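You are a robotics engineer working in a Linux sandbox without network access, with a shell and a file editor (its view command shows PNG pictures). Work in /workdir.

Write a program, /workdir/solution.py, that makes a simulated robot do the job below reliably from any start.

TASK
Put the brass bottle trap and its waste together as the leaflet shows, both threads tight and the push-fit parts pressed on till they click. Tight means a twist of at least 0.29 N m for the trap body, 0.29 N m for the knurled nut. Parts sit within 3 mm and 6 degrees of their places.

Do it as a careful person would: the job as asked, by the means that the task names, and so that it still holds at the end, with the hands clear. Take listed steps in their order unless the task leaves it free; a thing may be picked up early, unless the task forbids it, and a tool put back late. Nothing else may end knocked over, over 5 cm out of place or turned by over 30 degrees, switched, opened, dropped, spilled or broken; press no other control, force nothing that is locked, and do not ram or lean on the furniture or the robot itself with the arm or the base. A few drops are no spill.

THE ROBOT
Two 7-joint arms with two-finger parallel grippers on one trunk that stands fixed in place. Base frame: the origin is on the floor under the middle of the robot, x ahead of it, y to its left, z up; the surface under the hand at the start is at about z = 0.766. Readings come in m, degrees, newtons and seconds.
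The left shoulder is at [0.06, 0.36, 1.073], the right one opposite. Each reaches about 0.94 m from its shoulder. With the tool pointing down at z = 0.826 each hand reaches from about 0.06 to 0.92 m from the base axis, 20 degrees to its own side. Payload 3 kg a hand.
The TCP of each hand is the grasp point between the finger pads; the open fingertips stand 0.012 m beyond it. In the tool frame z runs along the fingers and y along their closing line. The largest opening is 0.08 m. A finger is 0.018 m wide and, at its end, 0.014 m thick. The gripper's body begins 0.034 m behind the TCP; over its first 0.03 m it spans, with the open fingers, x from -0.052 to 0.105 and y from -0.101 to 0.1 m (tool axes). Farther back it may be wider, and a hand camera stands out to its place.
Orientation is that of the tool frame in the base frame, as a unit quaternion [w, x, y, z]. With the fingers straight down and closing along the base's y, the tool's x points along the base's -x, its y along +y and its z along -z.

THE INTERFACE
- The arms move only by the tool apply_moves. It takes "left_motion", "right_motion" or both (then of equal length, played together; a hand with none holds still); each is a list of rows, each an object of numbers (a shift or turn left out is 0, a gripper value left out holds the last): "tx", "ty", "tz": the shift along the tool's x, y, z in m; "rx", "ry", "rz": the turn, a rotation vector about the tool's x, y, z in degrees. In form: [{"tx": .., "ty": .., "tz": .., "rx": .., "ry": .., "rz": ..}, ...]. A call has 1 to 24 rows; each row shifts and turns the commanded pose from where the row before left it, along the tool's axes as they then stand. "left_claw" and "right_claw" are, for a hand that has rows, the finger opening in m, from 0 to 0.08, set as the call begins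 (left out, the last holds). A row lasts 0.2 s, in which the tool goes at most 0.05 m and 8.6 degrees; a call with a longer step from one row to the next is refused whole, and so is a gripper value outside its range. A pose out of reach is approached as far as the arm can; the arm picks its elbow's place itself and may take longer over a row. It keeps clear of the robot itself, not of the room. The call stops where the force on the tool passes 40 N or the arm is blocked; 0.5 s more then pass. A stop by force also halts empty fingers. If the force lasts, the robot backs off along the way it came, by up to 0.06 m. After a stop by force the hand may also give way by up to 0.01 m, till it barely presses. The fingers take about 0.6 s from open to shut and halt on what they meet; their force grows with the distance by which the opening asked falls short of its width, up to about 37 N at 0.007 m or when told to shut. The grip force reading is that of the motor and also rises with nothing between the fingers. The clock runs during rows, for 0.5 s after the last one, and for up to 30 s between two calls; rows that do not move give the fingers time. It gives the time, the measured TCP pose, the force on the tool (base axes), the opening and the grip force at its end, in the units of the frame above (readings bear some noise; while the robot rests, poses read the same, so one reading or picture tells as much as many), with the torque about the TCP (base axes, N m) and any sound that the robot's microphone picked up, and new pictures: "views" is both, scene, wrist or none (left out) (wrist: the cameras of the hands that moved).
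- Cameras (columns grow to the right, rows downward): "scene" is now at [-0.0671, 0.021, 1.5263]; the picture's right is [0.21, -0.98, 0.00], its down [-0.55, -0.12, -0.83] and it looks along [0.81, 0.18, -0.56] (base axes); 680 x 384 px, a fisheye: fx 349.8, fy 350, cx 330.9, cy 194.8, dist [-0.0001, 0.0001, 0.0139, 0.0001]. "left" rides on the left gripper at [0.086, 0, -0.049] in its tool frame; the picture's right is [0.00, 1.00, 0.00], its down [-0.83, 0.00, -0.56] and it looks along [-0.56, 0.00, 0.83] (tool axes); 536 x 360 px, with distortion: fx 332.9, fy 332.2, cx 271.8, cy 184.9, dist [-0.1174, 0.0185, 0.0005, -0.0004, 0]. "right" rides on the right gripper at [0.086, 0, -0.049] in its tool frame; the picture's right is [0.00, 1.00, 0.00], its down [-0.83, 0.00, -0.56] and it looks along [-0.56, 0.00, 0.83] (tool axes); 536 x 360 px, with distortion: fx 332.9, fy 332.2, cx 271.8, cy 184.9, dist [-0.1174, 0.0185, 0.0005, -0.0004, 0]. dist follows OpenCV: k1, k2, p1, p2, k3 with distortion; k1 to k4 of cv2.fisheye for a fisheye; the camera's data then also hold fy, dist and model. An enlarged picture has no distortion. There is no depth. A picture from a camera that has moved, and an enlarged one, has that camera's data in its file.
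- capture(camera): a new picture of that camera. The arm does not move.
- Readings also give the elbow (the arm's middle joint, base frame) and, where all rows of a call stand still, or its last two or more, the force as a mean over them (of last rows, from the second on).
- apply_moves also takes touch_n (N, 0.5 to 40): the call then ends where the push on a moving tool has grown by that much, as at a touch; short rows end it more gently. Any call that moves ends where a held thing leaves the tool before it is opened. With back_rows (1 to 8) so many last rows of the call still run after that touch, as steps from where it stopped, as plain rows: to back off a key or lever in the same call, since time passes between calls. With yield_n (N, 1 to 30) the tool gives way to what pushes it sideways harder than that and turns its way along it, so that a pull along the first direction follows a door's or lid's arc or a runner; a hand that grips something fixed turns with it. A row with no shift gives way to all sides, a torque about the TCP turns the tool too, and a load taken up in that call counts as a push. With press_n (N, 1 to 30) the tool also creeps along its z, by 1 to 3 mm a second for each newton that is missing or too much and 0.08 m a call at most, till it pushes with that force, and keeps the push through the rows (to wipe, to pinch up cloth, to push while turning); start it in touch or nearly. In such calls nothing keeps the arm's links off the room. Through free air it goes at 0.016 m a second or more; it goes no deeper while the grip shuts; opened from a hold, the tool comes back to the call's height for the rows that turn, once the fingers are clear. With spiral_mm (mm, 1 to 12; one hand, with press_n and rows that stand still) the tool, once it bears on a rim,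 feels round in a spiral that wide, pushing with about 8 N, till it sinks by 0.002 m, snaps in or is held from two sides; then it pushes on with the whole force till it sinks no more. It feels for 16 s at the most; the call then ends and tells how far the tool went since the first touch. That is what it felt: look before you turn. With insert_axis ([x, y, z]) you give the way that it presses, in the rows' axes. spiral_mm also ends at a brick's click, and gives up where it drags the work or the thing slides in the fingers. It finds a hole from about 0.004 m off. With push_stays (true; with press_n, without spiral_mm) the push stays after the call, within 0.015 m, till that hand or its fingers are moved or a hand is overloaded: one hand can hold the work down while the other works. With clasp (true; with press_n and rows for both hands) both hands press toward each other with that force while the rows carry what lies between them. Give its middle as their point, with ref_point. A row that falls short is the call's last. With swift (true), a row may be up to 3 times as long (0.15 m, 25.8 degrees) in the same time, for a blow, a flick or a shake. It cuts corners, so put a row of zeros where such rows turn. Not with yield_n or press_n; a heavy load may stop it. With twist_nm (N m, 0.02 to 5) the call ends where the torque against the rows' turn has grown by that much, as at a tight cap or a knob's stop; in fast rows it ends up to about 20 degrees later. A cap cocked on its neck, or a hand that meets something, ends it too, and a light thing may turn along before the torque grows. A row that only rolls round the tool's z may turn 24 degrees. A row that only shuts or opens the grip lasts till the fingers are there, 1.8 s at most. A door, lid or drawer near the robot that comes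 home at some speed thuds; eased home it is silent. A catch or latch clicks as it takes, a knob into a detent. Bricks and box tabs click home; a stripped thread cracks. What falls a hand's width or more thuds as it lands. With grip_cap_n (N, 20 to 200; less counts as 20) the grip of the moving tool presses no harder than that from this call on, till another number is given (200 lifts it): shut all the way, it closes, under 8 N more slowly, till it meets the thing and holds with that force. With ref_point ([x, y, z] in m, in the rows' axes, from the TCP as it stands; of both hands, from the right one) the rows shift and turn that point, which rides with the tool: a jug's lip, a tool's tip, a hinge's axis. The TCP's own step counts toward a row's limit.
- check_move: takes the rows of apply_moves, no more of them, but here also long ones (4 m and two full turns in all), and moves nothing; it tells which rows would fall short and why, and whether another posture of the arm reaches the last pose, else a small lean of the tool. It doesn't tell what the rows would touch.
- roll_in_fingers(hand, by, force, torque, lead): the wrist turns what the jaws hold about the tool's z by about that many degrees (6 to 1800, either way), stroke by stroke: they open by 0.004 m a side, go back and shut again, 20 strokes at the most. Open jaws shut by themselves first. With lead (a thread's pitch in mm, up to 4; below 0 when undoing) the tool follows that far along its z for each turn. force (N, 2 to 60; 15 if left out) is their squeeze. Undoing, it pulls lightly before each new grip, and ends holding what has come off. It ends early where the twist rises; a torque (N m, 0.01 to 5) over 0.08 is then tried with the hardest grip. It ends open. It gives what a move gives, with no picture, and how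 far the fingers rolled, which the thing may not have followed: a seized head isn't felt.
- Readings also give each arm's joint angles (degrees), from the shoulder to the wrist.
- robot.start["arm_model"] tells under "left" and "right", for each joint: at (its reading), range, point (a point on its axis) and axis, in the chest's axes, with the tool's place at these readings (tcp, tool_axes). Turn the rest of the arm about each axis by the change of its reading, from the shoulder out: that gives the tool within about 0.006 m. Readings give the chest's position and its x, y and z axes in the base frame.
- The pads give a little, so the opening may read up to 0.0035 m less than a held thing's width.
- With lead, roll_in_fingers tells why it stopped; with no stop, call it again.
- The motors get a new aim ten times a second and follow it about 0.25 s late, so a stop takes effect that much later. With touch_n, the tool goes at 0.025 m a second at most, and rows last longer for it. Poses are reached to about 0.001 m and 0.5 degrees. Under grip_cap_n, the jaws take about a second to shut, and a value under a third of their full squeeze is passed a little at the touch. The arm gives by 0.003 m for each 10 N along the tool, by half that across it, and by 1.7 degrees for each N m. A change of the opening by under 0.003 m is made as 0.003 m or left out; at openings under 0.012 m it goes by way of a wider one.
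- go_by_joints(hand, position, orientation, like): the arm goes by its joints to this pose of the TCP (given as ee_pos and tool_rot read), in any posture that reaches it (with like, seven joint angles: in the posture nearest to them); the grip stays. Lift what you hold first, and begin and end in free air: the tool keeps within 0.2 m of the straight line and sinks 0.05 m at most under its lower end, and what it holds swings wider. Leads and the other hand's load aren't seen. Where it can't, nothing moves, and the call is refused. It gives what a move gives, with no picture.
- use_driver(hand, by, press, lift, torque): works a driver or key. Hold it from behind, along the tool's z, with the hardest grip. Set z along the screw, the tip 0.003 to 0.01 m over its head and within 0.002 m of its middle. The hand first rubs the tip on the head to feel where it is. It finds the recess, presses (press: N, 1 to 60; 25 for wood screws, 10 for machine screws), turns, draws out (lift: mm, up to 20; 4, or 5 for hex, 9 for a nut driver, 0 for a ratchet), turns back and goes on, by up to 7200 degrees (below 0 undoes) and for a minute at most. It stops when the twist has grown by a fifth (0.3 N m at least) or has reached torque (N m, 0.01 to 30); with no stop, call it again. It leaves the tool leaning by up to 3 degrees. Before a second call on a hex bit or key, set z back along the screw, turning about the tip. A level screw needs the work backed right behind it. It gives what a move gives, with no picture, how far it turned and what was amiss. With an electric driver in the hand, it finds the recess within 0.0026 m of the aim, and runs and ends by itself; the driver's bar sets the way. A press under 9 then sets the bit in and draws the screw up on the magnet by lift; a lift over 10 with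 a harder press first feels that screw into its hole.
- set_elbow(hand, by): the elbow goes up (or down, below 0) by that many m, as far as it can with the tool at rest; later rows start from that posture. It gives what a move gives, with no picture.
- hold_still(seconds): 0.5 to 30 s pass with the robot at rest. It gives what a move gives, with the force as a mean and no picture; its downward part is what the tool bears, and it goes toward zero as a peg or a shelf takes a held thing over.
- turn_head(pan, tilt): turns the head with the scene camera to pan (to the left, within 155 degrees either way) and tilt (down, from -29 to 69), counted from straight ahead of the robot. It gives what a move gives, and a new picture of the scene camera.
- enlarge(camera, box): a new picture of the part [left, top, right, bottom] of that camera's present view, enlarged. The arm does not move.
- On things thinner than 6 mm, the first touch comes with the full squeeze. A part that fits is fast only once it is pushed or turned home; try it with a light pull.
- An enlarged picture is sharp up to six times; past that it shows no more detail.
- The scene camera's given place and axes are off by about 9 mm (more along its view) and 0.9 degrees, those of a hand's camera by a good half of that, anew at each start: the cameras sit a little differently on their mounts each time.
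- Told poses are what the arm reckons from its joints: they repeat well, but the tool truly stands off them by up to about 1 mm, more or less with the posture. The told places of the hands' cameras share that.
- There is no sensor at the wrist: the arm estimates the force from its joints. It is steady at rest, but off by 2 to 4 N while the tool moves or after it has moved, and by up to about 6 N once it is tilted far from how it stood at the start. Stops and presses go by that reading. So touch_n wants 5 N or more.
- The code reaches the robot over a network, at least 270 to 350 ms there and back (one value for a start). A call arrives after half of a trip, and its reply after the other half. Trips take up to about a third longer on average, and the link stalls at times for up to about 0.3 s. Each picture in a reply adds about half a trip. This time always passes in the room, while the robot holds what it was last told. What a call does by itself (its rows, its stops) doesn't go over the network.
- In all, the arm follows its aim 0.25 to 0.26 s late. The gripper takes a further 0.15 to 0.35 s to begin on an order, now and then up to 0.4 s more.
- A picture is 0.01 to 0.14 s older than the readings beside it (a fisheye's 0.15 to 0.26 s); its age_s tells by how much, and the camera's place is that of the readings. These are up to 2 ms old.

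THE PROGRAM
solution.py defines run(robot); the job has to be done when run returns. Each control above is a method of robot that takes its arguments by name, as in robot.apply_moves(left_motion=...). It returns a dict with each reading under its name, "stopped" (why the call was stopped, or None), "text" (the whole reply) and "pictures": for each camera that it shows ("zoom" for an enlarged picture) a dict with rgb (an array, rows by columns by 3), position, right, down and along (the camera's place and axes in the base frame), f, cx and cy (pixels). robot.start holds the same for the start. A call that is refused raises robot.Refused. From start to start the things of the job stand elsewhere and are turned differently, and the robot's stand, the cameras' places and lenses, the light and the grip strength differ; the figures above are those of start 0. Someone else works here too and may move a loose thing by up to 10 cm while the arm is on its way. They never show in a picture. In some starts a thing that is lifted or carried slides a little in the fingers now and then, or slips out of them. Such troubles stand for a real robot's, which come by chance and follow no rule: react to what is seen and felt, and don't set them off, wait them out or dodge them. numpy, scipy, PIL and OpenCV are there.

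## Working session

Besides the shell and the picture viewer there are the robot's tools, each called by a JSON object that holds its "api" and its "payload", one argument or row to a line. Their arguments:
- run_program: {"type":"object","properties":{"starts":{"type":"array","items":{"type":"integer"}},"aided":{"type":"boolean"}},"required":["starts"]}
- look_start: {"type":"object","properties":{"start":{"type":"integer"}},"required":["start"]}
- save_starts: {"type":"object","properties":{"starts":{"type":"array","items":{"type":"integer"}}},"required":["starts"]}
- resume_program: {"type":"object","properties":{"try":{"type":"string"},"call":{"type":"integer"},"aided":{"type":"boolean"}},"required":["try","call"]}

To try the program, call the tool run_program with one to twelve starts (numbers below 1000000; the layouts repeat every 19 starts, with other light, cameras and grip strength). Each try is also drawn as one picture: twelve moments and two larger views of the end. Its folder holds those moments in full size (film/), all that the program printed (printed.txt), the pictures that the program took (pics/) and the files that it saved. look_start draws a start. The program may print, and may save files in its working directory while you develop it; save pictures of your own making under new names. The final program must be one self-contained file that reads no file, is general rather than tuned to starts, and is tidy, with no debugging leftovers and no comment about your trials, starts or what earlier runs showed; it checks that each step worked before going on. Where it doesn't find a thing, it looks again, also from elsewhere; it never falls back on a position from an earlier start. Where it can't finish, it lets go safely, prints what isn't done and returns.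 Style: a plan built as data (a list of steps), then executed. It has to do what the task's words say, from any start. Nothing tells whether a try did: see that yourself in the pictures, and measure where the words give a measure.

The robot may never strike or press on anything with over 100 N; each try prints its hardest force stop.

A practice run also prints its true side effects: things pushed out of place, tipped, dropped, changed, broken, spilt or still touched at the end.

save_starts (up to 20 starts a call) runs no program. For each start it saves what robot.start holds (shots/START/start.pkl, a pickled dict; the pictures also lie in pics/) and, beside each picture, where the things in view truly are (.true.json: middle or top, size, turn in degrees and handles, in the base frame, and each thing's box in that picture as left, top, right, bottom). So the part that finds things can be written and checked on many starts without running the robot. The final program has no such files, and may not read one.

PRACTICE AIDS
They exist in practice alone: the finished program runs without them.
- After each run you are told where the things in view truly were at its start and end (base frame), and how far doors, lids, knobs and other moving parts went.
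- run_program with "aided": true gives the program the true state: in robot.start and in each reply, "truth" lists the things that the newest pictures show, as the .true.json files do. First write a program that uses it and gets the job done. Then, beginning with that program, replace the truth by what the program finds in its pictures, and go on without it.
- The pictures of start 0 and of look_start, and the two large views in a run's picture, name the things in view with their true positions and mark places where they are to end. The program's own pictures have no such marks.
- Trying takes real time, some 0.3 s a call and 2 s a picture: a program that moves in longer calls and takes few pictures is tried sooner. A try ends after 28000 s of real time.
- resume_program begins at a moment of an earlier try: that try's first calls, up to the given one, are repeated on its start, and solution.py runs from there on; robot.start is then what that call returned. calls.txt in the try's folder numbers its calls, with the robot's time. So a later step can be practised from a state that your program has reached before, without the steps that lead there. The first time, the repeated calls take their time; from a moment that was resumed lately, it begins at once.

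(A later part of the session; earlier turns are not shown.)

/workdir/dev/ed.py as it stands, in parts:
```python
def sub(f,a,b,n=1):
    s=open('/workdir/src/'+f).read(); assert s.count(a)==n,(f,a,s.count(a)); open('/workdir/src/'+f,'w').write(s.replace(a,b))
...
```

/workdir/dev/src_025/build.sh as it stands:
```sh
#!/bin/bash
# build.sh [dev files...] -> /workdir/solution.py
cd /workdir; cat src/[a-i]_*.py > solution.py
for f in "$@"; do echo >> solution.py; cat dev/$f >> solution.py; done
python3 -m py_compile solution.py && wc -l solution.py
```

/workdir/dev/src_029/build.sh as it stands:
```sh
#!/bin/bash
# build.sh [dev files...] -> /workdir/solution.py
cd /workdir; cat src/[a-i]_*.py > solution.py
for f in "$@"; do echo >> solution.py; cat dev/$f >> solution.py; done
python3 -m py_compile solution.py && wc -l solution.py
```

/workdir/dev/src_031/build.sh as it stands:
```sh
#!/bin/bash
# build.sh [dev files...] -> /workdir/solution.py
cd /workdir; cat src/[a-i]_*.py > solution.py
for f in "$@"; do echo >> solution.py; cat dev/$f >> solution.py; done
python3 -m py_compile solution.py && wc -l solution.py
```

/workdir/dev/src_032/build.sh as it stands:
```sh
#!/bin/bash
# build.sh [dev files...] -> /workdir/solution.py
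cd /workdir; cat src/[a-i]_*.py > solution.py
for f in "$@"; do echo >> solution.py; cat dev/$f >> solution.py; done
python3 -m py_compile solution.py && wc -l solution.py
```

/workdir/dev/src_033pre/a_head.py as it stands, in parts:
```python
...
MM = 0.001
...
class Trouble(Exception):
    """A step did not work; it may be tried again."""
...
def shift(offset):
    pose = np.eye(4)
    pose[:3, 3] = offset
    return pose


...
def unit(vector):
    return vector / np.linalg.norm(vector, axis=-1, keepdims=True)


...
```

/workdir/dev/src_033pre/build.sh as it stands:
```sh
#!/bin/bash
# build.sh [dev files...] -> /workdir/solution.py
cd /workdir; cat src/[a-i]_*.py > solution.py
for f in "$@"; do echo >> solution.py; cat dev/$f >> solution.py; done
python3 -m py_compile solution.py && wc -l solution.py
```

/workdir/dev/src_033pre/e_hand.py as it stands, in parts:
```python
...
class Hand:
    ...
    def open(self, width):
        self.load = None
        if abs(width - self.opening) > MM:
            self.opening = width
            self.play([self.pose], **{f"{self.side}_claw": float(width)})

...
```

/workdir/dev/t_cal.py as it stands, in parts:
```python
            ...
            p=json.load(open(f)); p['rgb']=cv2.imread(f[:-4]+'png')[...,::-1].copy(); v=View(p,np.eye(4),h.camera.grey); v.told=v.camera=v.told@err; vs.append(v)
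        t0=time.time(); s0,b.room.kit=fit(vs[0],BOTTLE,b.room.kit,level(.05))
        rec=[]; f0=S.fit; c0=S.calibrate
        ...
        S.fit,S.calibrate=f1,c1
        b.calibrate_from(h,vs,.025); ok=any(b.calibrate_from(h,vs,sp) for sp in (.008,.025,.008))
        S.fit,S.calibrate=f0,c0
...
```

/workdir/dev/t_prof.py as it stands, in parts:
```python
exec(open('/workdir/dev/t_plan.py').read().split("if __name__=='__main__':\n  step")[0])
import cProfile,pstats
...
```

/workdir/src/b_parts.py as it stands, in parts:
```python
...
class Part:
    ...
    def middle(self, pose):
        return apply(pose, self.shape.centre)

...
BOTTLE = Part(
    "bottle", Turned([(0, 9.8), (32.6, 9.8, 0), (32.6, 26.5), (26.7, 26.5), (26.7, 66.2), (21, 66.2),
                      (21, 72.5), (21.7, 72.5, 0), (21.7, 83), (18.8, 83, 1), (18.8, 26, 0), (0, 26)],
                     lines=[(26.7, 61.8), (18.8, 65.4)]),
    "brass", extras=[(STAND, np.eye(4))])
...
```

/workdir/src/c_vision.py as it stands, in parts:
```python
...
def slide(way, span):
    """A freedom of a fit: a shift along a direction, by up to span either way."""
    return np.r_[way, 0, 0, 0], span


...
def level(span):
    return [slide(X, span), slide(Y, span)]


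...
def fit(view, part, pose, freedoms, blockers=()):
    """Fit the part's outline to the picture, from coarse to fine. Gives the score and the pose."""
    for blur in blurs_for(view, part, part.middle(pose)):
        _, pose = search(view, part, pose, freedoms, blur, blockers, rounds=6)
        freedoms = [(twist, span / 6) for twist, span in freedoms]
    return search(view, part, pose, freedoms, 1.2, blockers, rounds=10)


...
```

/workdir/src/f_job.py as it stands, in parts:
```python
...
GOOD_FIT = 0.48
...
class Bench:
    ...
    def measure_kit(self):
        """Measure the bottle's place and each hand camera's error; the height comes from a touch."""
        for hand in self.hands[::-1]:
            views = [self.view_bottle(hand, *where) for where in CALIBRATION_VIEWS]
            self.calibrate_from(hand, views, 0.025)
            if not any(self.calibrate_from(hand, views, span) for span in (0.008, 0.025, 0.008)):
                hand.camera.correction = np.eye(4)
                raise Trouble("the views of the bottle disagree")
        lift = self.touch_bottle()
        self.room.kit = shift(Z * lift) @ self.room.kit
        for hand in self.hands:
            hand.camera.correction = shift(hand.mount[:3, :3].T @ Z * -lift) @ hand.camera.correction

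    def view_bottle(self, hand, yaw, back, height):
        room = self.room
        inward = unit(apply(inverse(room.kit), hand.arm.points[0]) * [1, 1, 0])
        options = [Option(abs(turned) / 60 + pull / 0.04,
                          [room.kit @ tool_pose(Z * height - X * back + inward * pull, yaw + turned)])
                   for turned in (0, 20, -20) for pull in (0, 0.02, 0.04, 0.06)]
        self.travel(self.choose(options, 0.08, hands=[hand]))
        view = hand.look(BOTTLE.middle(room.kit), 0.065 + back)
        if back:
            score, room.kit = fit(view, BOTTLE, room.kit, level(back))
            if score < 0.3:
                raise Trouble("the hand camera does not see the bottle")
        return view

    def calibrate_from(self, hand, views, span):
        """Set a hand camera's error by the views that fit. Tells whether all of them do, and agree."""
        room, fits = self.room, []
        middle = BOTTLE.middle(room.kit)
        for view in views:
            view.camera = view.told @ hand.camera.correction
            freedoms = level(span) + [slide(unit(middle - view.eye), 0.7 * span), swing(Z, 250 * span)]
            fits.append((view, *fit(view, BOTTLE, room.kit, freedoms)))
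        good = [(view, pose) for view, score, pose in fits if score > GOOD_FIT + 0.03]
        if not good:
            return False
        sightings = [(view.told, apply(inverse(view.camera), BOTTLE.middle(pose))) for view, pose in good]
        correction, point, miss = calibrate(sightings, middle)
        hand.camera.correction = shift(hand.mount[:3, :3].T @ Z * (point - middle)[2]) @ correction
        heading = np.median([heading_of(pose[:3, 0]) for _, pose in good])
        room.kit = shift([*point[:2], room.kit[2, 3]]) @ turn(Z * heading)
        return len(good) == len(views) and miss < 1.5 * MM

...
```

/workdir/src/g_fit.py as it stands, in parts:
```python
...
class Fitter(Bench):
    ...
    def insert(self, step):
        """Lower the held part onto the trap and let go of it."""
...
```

```bash
cd /workdir; sed -i 's/for span in (0.008, 0.025, 0.008))/for span in (0.004, 0.025, 0.004))/' src/f_job.py; cd dev; sed -i 's/(.008,.025,.008)/(.004,.025,.004)/' t_cal.py; (timeout 200 python3 t_cal.py 0 1 ../runs/033_start305 ../runs/032_start30[0-9] ../runs/029* > /tmp/c1.txt 2>&1 &) ; timeout 200 python3 t_cal.py 6 2 ../runs/033_start305 ../runs/031_start22[1-8] ../runs/029* > /tmp/c2.txt 2>&1; sleep 8; cut -c5-150 /tmp/c1.txt; echo; cut -c5-170 /tmp/c2.txt
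```

```text
start305 r OK  0.59 0.62 0.66 0.66 0.67 m0.4| 0.62 0.65 0.67 0.67 m0.6| kit [-0. -0.] -0.0 [-2.2 -1.4 -3. ] [-0.3  0.   0.1] 4s
start305 l OK  0.43 0.62 0.62 0.65 0.63 m0.2| 0.63 0.63 0.66 0.67 m0.2| kit [0.7 0.7] 0.2 [-1.3 -5.8 23.8] [-0.8  0.5  0.3] 4s
start300 r OK  0.64 0.64 0.61 0.64 0.64 m0.3| 0.62 0.59 0.62 0.63 m0.9| kit [ 0. -0.] -0.0 [-1.5 -3.8 -3.9] [0.1 0.2 0.1] 4s
start300 l OK  0.60 0.62 0.61 0.63 0.65 m1.4| 0.60 0.62 0.62 0.65 m1.2| kit [-0.2  0. ] 0.5 [-4.1  6.8 -5.3] [ 1.  -0.2 -0.7] 4s
start301 r OK  0.61 0.63 0.67 0.67 0.66 m0.2| 0.63 0.65 0.67 0.65 m0.2| kit [-0. -0.] -0.3 [ 0.4 -1.  -1.6] [-0.8  0.4 -0.4] 4s
start301 l OK  0.61 0.62 0.62 0.65 0.66 m0.2| 0.62 0.60 0.63 0.64 m0.3| kit [-2.  -0.7] 0.8 [ 2.2 -2.4 -1.3] [-0.1 -0.3 -0.2] 4s
start302 r OK  0.59 0.59 0.65 0.66 0.65 m0.2| 0.60 0.64 0.66 0.64 m0.3| kit [ 0. -0.] -0.9 [ 0.5 -1.3 -4.3] [-0.6  0.2  0.2] 4s
start302 l OK  0.63 0.63 0.63 0.66 0.66 m0.2| 0.63 0.64 0.68 0.68 m0.3| kit [-1.2 -1.3] -0.3 [-0.5 -1.6 -0.3] [ 0.3  0.6 -0.2] 4s
start303 r OK  0.59 0.61 0.62 0.64 0.64 m0.2| 0.60 0.61 0.64 0.63 m0.2| kit [0. 0.] -0.3 [-5.7  0.4  5.6] [-0.7  0.1 -0.3] 4s
start303 l OK  0.65 0.65 0.63 0.66 0.66 m0.2| 0.64 0.62 0.66 0.66 m0.2| kit [ 1.2 -0.8] -0.2 [-2.   2.3  2.3] [-0.2 -0.2  0.2] 4s
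start304 r OK  0.57 0.62 0.63 0.65 0.66 m0.2| 0.62 0.63 0.64 0.64 m0.1| kit [ 0. -0.] -0.5 [ 1.4  4.  -5.4] [-0.1  0.3 -0.1] 4s
start304 l OK  0.54 0.59 0.57 0.59 0.61 m0.3| 0.59 0.56 0.59 0.61 m0.3| kit [-2.  -1.1] -0.4 [-5.4  3.   9.2] [0.  0.2 0.1] 4s
start307 r OK  0.56 0.60 0.62 0.61 0.63 m0.2| 0.61 0.63 0.63 0.65 m0.2| kit [-0. -0.] -0.5 [-3.1  4.8 10.9] [-0.2  0.4  0.4] 4s
start307 l OK  0.61 0.61 0.62 0.65 0.66 m0.3| 0.61 0.61 0.64 0.67 m1.2| kit [ 0.4 -0.8] 0.0 [ 6.8  4.1 -1.6] [-0.2 -0.3 -0.3] 4s
start308 r OK  0.60 0.61 0.64 0.65 0.65 m0.2| 0.59 0.63 0.64 0.66 m0.3| kit [0. 0.] 0.0 [0.8 4.6 2. ] [-1.  -0.5 -0.1] 4s
start308 l OK  0.53 0.64 0.61 0.66 0.65 m0.2| 0.63 0.61 0.64 0.64 m0.3| kit [0.  1.7] 0.3 [ 5.6 -1.3 15.6] [-0.3 -0.5 -0.3] 4s
start309 r OK  0.56 0.59 0.60 0.61 0.64 m0.2| 0.58 0.58 0.60 0.63 m1.0| kit [0. 0.] -0.2 [-2.   2.6  8.9] [0.3 0.  0.5] 4s
start309 l OK  0.55 0.57 0.58 0.58 0.61 m0.8| 0.57 0.59 0.59 0.62 m0.3| kit [-2.4 -1.6] 0.5 [-4.1  1.3 -4.5] [-0.1  0.4  0.2] 4s
start213 r OK  0.42 0.60 0.64 0.66 0.65 m0.5| 0.60 0.63 0.66 0.64 m0.5| kit [-0.  0.] -0.1 [ -3.9   1.2 -19.6] [-0.1 -0.5  0.6] 4s
start213 l OK  0.58 0.62 0.61 0.64 0.62 m0.2| 0.64 0.62 0.67 0.66 m0.2| kit [-0.3 -0.7] -0.4 [-1.1  3.7 -3. ] [-0.9 -1.  -0.5] 4s
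start214 r OK  0.53 0.60 0.61 0.62 0.65 m0.2| 0.62 0.60 0.62 0.64 m0.3| kit [-0.1  0.1] 0.0 [ 4.5  1.9 -7.9] [-0.7  0.1 -0.5] 4s
start214 l OK  0.63 0.62 0.61 0.64 0.66 m0.9| 0.60 0.61 0.64 0.66 m0.8| kit [0.8 1.5] 0.2 [0.3 4.9 2.1] [ 0.2  0.5 -0.6] 4s
start215 r OK  0.56 0.65 0.62 0.67 0.65 m0.3| 0.65 0.63 0.67 0.66 m0.3| kit [0. 0.] -0.5 [-2.6 -0.8  9.8] [ 0.  -0.2 -0.3] 4s
start215 l OK  0.61 0.63 0.61 0.64 0.65 m0.2| 0.64 0.62 0.67 0.67 m0.2| kit [0.3 1.8] 0.1 [ 0.1 -3.8  2.2] [ 0.2  0.4 -0.2] 4s
start216 r OK  0.60 0.63 0.63 0.64 0.66 m0.8| 0.63 0.64 0.64 0.67 m0.8| kit [0. 0.] 0.2 [-1.9  3.5  8.8] [ 0.   0.2 -0. ] 4s
start216 l OK  0.66 0.64 0.65 0.67 0.67 m0.5| 0.63 0.63 0.66 0.68 m0.3| kit [-0.4 -1.1] -0.1 [-1.4 -2.4 -0.4] [-0.8 -0.1  0.1] 4s
start217 r OK  0.58 0.63 0.63 0.65 0.66 m0.2| 0.60 0.62 0.64 0.66 m0.8| kit [-0. -0.] 0.2 [-1.4  4.9 -4.5] [-0.1  0.2 -0.2] 4s
start217 l OK  0.64 0.64 0.62 0.65 0.66 m0.2| 0.63 0.62 0.65 0.67 m0.2| kit [-0.6 -0.1] -0.1 [-0.8 -1.5 -3. ] [-0.2 -0.2 -0.4] 4s
start218 r OK  0.54 0.62 0.60 0.65 0.65 m0.3| 0.62 0.59 0.62 0.63 m0.2| kit [0. 0.] 0.5 [ 6.3 -0.7  9.1] [-0.2 -0.5 -0.1] 4s
start218 l OK  0.62 0.62 0.61 0.66 0.66 m0.3| 0.62 0.60 0.66 0.65 m0.2| kit [-0.4 -1.6] -0.5 [-3.1 -2.2 -2.6] [-0.3  0.   0.2] 4s
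start219 r OK  0.53 0.57 0.61 0.61 0.64 m1.2| 0.59 0.61 0.62 0.63 m0.2| kit [-0.  0.] 0.1 [-3.5  3.6 -6.4] [-0.1 -0.2 -0.2] 4s
start219 l OK  0.60 0.63 0.63 0.61 0.64 m0.8| 0.62 0.63 0.63 0.66 m0.7| kit [1.3 0.9] 0.6 [-0.8  5.7 -2.9] [ 0.3  0.6 -0.1] 4s
start220 r OK  0.61 0.64 0.63 0.66 0.65 m0.3| 0.63 0.61 0.65 0.64 m0.3| kit [-0.  0.] 0.2 [-1.3 -1.1  5.5] [-0.4 -0.3 -0.5] 4s
start220 l OK  0.62 0.64 0.62 0.67 0.67 m0.2| 0.65 0.60 0.66 0.67 m0.2| kit [-1.6 -0.6] -0.6 [ 3.4 -2.2  4.2] [-0.8 -0.3 -0. ] 4s

start305 r OK  0.32 0.61 0.67 0.66 0.66 m0.5| 0.62 0.66 0.67 0.67 m0.6| kit [-0.2 -0. ] -0.2 [-2.4 -1.4 -2.8] [-0.3  0.   0.3] 6s
start305 l OK  0.53 0.61 0.58 0.62 0.58 m0.4| 0.63 0.63 0.66 0.67 m0.2| kit [0.7 0.7] 0.2 [-1.3 -5.9 23.9] [-0.9  0.5  0.1] 4s
start221 r OK  0.58 0.57 0.58 0.61 0.64 m1.0| 0.59 0.60 0.61 0.65 m0.3| kit [-0.  0.] 0.5 [-1.  -0.2  6.9] [-0.6  0.9 -0. ] 4s
start221 l OK  0.54 0.64 0.62 0.63 0.66 m0.4| 0.63 0.58 0.63 0.66 m0.4| kit [-0.9 -2.1] -0.2 [-2.3 -5.7  4.8] [-0.5  0.6 -0.1] 4s
start222 r OK  0.56 0.60 0.64 0.64 0.65 m0.2| 0.60 0.63 0.64 0.64 m0.2| kit [-0.  0.] -0.4 [-6.1  5.5  7.7] [-0.1  0.  -0. ] 4s
start222 l OK  0.57 0.59 0.59 0.62 0.63 m0.3| 0.58 0.59 0.61 0.64 m1.3| kit [1.  1.8] -0.4 [-0.5 -2.7 -7.2] [-0.9 -0.6  1. ] 4s
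start223 r OK  0.52 0.55 0.60 0.59 0.62 m0.5| 0.59 0.58 0.60 0.62 m0.4| kit [ 0. -0.] -0.6 [-2.8 -1.5  2.6] [-0.1 -0.1 -0.1] 4s
start223 l OK  0.45 0.61 0.59 0.61 0.62 m0.2| 0.61 0.58 0.61 0.62 m0.8| kit [-0.1  0.2] -0.1 [-2.2  2.4 -6. ] [0.1 0.  0.6] 4s
start224 r OK  0.45 0.64 0.61 0.64 0.63 m0.2| 0.63 0.60 0.62 0.63 m0.1| kit [ 0. -0.] 0.1 [-2.6 -1.  -8.1] [-0.5 -0.2 -0. ] 4s
start224 l OK  0.43 0.61 0.53 0.59 0.58 m0.1| 0.64 0.61 0.65 0.65 m0.2| kit [ 0.5 -1.5] -0.6 [-2.3  0.7 11.4] [-0.3 -0.1 -0.1] 4s
start225 r OK  0.59 0.61 0.59 0.62 0.63 m0.3| 0.61 0.61 0.63 0.63 m0.3| kit [-0.2  0.1] -0.5 [ 3.6  1.2 -2.4] [-0.6  0.1  0.5] 4s
start225 l OK  0.61 0.62 0.61 0.64 0.66 m0.1| 0.61 0.60 0.62 0.66 m0.2| kit [1.1 1.1] 0.5 [-0.7 -1.1 -0.4] [-1.   0.2  0.4] 3s
start226 r OK  0.50 0.61 0.62 0.63 0.64 m0.6| 0.61 0.62 0.62 0.64 m0.5| kit [ 0. -0.] -0.1 [-6.1 -0.9 -6.6] [-0.5  0.4 -0.2] 4s
start226 l OK  0.63 0.64 0.63 0.62 0.67 m0.3| 0.64 0.63 0.62 0.67 m0.2| kit [-0.9 -0.4] 0.4 [ 0.5 -3.4 -2.3] [-0.3 -0.1 -0.3] 4s
start227 r OK  0.59 0.62 0.62 0.62 0.60 m0.5| 0.65 0.63 0.65 0.65 m0.2| kit [0. 0.] -0.7 [-1.  -1.4 -0.7] [-0.1 -0.3  0.5] 4s
start227 l OK  0.42 0.62 0.61 0.66 0.65 m0.3| 0.64 0.62 0.67 0.67 m0.2| kit [ 2.  -0.8] 0.4 [-5.2  1.4 -6.2] [-0.2  0.2 -0.2] 5s
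start228 r OK  0.51 0.61 0.64 0.65 0.64 m0.2| 0.61 0.61 0.66 0.65 m0.4| kit [0.1 0. ] 0.4 [-2.8 -2.7  6.4] [-0.4  0.4  0.1] 4s
start228 l OK  0.55 0.65 0.63 0.67 0.68 m0.2| 0.65 0.62 0.66 0.67 m0.2| kit [0.9 0.6] 0.2 [-1.1 -0.  10.4] [-0.2 -0.  -0.3] 4s
start213 r OK  0.41 0.60 0.64 0.65 0.64 m0.5| 0.60 0.64 0.65 0.64 m0.4| kit [-0.1  0.2] 0.5 [ -3.8   1.8 -19.5] [-0.  -0.5  0.2] 4s
start213 l OK  0.39 0.63 0.62 0.64 0.63 m0.2| 0.64 0.62 0.66 0.66 m0.2| kit [-0.2 -0.9] 0.0 [-1.2  3.7 -3. ] [-0.9 -1.  -0.6] 5s
start214 r OK  0.58 0.58 0.61 0.61 0.64 m0.8| 0.58 0.60 0.61 0.63 m0.3| kit [-0.2  0. ] -1.0 [ 5.   1.8 -7.8] [-0.7 -0.1  0.4] 3s
start214 l OK  0.57 0.60 0.60 0.62 0.63 m1.0| 0.61 0.61 0.64 0.65 m0.9| kit [0.9 1.5] 0.6 [0.7 5.9 2.1] [ 0.6  0.4 -0.7] 4s
start215 r OK  0.59 0.64 0.61 0.64 0.63 m0.3| 0.65 0.63 0.67 0.66 m0.3| kit [0. 0.] -0.1 [-2.8 -0.9  9.8] [-0.  -0.2 -0.4] 4s
start215 l OK  0.56 0.63 0.60 0.64 0.65 m0.2| 0.64 0.62 0.67 0.66 m0.3| kit [0.3 1.8] -0.2 [-0.1 -3.7  2.2] [0.3 0.4 0. ] 5s
start216 r OK  0.62 0.64 0.62 0.64 0.66 m0.3| 0.64 0.63 0.64 0.66 m0.4| kit [-0. -0.] -0.1 [-2.6  3.1  9.1] [-0.2  0.5  0.1] 4s
start216 l OK  0.60 0.65 0.65 0.66 0.66 m0.2| 0.63 0.64 0.66 0.67 m0.3| kit [-0.4 -1.1] 0.2 [-1.6 -2.2 -0.4] [-0.8 -0.  -0.2] 3s
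start217 r OK  0.57 0.63 0.62 0.63 0.65 m0.2| 0.60 0.62 0.63 0.64 m1.1| kit [0.  0.1] 1.0 [-1.7  4.9 -4.8] [-0.1  0.4 -0.9] 4s
start217 l OK  0.58 0.61 0.57 0.60 0.59 m0.2| 0.64 0.62 0.65 0.66 m0.2| kit [-0.6 -0.1] -1.0 [-0.8 -1.1 -3.3] [-0.1 -0.2  0.4] 3s
start218 r OK  0.60 0.62 0.58 0.63 0.63 m0.2| 0.62 0.59 0.62 0.64 m0.2| kit [-0. -0.] 0.6 [ 6.2 -1.   9.1] [-0.2 -0.4 -0.5] 5s
start218 l OK  0.49 0.60 0.55 0.62 0.61 m0.3| 0.61 0.60 0.66 0.65 m0.3| kit [-0.4 -1.6] -0.7 [-3.1 -2.2 -2.3] [-0.3  0.1  0.5] 3s
start219 r OK  0.52 0.57 0.61 0.61 0.64 m1.3| 0.59 0.61 0.61 0.63 m0.2| kit [ 0. -0.] 0.2 [-3.7  3.4 -6.6] [-0.2 -0.1  0.1] 4s
start219 l OK  0.38 0.60 0.58 0.58 0.57 m1.2| 0.63 0.63 0.63 0.66 m0.8| kit [1.5 0.9] 0.8 [ 0.2  6.2 -2.7] [ 0.4  0.5 -0.5] 5s
start220 r OK  0.55 0.63 0.58 0.62 0.60 m0.3| 0.64 0.61 0.65 0.64 m0.3| kit [-0.2 -0.1] -1.0 [-1.1 -1.3  5.4] [-0.4 -0.5  0.7] 4s
start220 l OK  0.54 0.62 0.59 0.66 0.62 m0.3| 0.64 0.60 0.67 0.67 m0.2| kit [-1.6 -0.6] -0.6 [ 3.3 -2.4  4.3] [-0.9 -0.3 -0. ] 3s
```

```bash
cd /workdir; cat > /tmp/e5.py <<'EOF'
import sys; sys.path.insert(0,'/workdir/dev')
from ed import *
sub('f_job.py','score > GOOD_FIT + 0.03]','score > GOOD_FIT]')
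sub('f_job.py','miss < 1.5 * MM','miss < 2.5 * MM')
sub('f_job.py','''            score, room.kit = fit(view, BOTTLE, room.kit, level(back))
            if score < 0.3:
                raise Trouble("the hand camera does not see the bottle")
''','''            sight = unit(BOTTLE.middle(room.kit) - view.eye)
            score, pose = fit(view, BOTTLE, room.kit, level(back) + [slide(sight, 0.02)])
            if score < 0.35:
                raise Trouble("the hand camera does not see the bottle")
            room.kit = shift(sight * (room.kit - pose)[2, 3] / sight[2]) @ pose
''')
s=open('/workdir/dev/t_cal.py').read()
s=s.replace("s0,b.room.kit=fit(vs[0],BOTTLE,b.room.kit,level(.05))","sg=unit(BOTTLE.middle(b.room.kit)-vs[0].eye); s0,T=fit(vs[0],BOTTLE,b.room.kit,level(.05)+[slide(sg,.02)]); b.room.kit=shift(sg*(b.room.kit-T)[2,3]/sg[2])@T")
open('/workdir/dev/t_cal.py','w').write(s)
EOF
python3 /tmp/e5.py; cd dev; (timeout 100 python3 t_cal.py 0 1 ../runs/033_start305 ../runs/029_start21[3-6] > /tmp/c1.txt 2>&1 &) ; /usr/bin/time -f %MkB timeout 100 python3 t_cal.py 6 2 ../runs/033_start305 ../runs/031_start22[1-4] > /tmp/c2.txt 2>&1; sleep 3; cut -c5-150 /tmp/c1.txt; echo; cut -c1-170 /tmp/c2.txt
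```

```text
bash: line 391: /usr/bin/time: No such file or directory
```

```bash
cd /workdir/dev; timeout 100 python3 t_cal.py 6 2 ../runs/033_start305 ../runs/031_start22[1-4] > /tmp/c2.txt 2>&1; sleep 3; cut -c5-150 /tmp/c1.txt; echo; cut -c5-170 /tmp/c2.txt
```

```text
start305 r OK  0.62 0.62 0.65 0.66 0.68 m0.5| 0.62 0.65 0.67 0.67 m0.6| kit [0. 0.] 0.2 [-2.3 -1.6 -2.9] [-0.3  0.1  0.1] 3s
start305 l OK  0.55 0.62 0.62 0.65 0.63 m0.2| 0.63 0.63 0.66 0.67 m0.2| kit [0.7 0.7] -0.1 [-1.2 -5.9 23.9] [-0.9  0.5  0.3] 3s
start213 r OK  0.60 0.60 0.64 0.66 0.64 m0.5| 0.60 0.63 0.66 0.64 m0.5| kit [-0.  0.] -0.1 [ -3.8   1.3 -19.6] [-0.1 -0.5  0.6] 4s
start213 l OK  0.62 0.62 0.62 0.64 0.62 m0.1| 0.64 0.62 0.66 0.65 m0.2| kit [-0.3 -0.9] -0.4 [-1.3  3.6 -3. ] [-0.9 -1.  -0.4] 4s
start214 r OK  0.62 0.61 0.61 0.62 0.65 m0.3| 0.58 0.60 0.62 0.64 m1.2| kit [0.1 0. ] -0.1 [ 4.2  4.5 -8.9] [ 0.1  0.2 -0.3] 4s
start214 l OK  0.64 0.62 0.61 0.64 0.66 m0.9| 0.60 0.61 0.64 0.66 m1.2| kit [0.9 1.4] 0.1 [0.6 5.  2.2] [ 0.3  0.4 -0.4] 4s
start215 r OK  0.65 0.65 0.62 0.67 0.65 m0.3| 0.65 0.63 0.68 0.66 m0.3| kit [0. 0.] -0.4 [-2.7 -0.8  9.8] [ 0.  -0.2 -0.2] 4s
start215 l OK  0.63 0.63 0.59 0.64 0.65 m0.2| 0.64 0.59 0.67 0.67 m0.3| kit [0.  1.6] 0.0 [ 0.  -4.2  1.8] [0.2 0.4 0.3] 4s
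start216 r OK  0.62 0.63 0.63 0.64 0.65 m0.7| 0.63 0.64 0.65 0.66 m0.7| kit [-0.  0.] 0.5 [-2.   3.5  8.9] [ 0.1  0.3 -0. ] 4s
start216 l OK  0.64 0.66 0.65 0.67 0.68 m0.2| 0.63 0.63 0.66 0.67 m0.4| kit [-0.3 -1.1] -0.5 [-1.6 -2.2 -0.5] [-0.8 -0.   0. ] 4s

start305 r OK  0.61 0.61 0.67 0.66 0.66 m0.5| 0.62 0.65 0.67 0.67 m0.6| kit [-0.2 -0. ] -0.2 [-2.4 -1.4 -2.8] [-0.3  0.   0.4] 6s
start305 l OK  0.61 0.61 0.58 0.62 0.58 m0.3| 0.63 0.63 0.66 0.67 m0.2| kit [0.7 0.7] 0.4 [-1.3 -5.7 23.8] [-0.8  0.5  0.1] 4s
start221 r OK  0.59 0.57 0.58 0.61 0.64 m1.1| 0.59 0.59 0.61 0.65 m0.3| kit [-0.  0.] 0.4 [-1.1 -0.1  6.9] [-0.6  0.9 -0. ] 4s
start221 l OK  0.64 0.64 0.62 0.63 0.66 m0.4| 0.63 0.58 0.63 0.66 m0.4| kit [-0.9 -2.3] -0.1 [-2.4 -5.7  4.6] [-0.5  0.6 -0.1] 4s
start222 r OK  0.60 0.60 0.64 0.64 0.65 m0.2| 0.60 0.63 0.63 0.64 m0.2| kit [-0.   0.1] -0.0 [-6.2  5.6  7.7] [-0.1  0.  -0. ] 4s
start222 l OK  0.59 0.58 0.59 0.62 0.62 m0.3| 0.58 0.59 0.61 0.64 m1.2| kit [1.1 1.9] -0.5 [-0.4 -2.5 -7. ] [-0.9 -0.6  0.9] 4s
start223 r OK  0.56 0.57 0.60 0.60 0.62 m0.4| 0.59 0.59 0.60 0.62 m0.4| kit [-0. -0.] -0.6 [-2.8 -1.5  2.5] [-0.1 -0.1 -0.1] 4s
start223 l OK  0.61 0.61 0.59 0.61 0.62 m0.3| 0.61 0.58 0.61 0.62 m0.3| kit [-0.3  0.2] -0.0 [-1.6  0.4 -5.5] [-0.6 -0.2  0.8] 4s
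start224 r OK  0.64 0.64 0.61 0.64 0.63 m0.2| 0.63 0.60 0.62 0.63 m0.1| kit [0. 0.] -0.1 [-2.4 -0.9 -8.2] [-0.5 -0.3 -0. ] 4s
start224 l OK  0.61 0.61 0.53 0.59 0.58 m0.2| 0.64 0.61 0.65 0.65 m0.2| kit [ 0.5 -1.5] -0.8 [-2.2  0.7 11.5] [-0.3 -0.1 -0.1] 3s
```

```bash
cd /workdir; cp -r src dev/src_034; src/build.sh hook.py
```

```text
2027 solution.py
```

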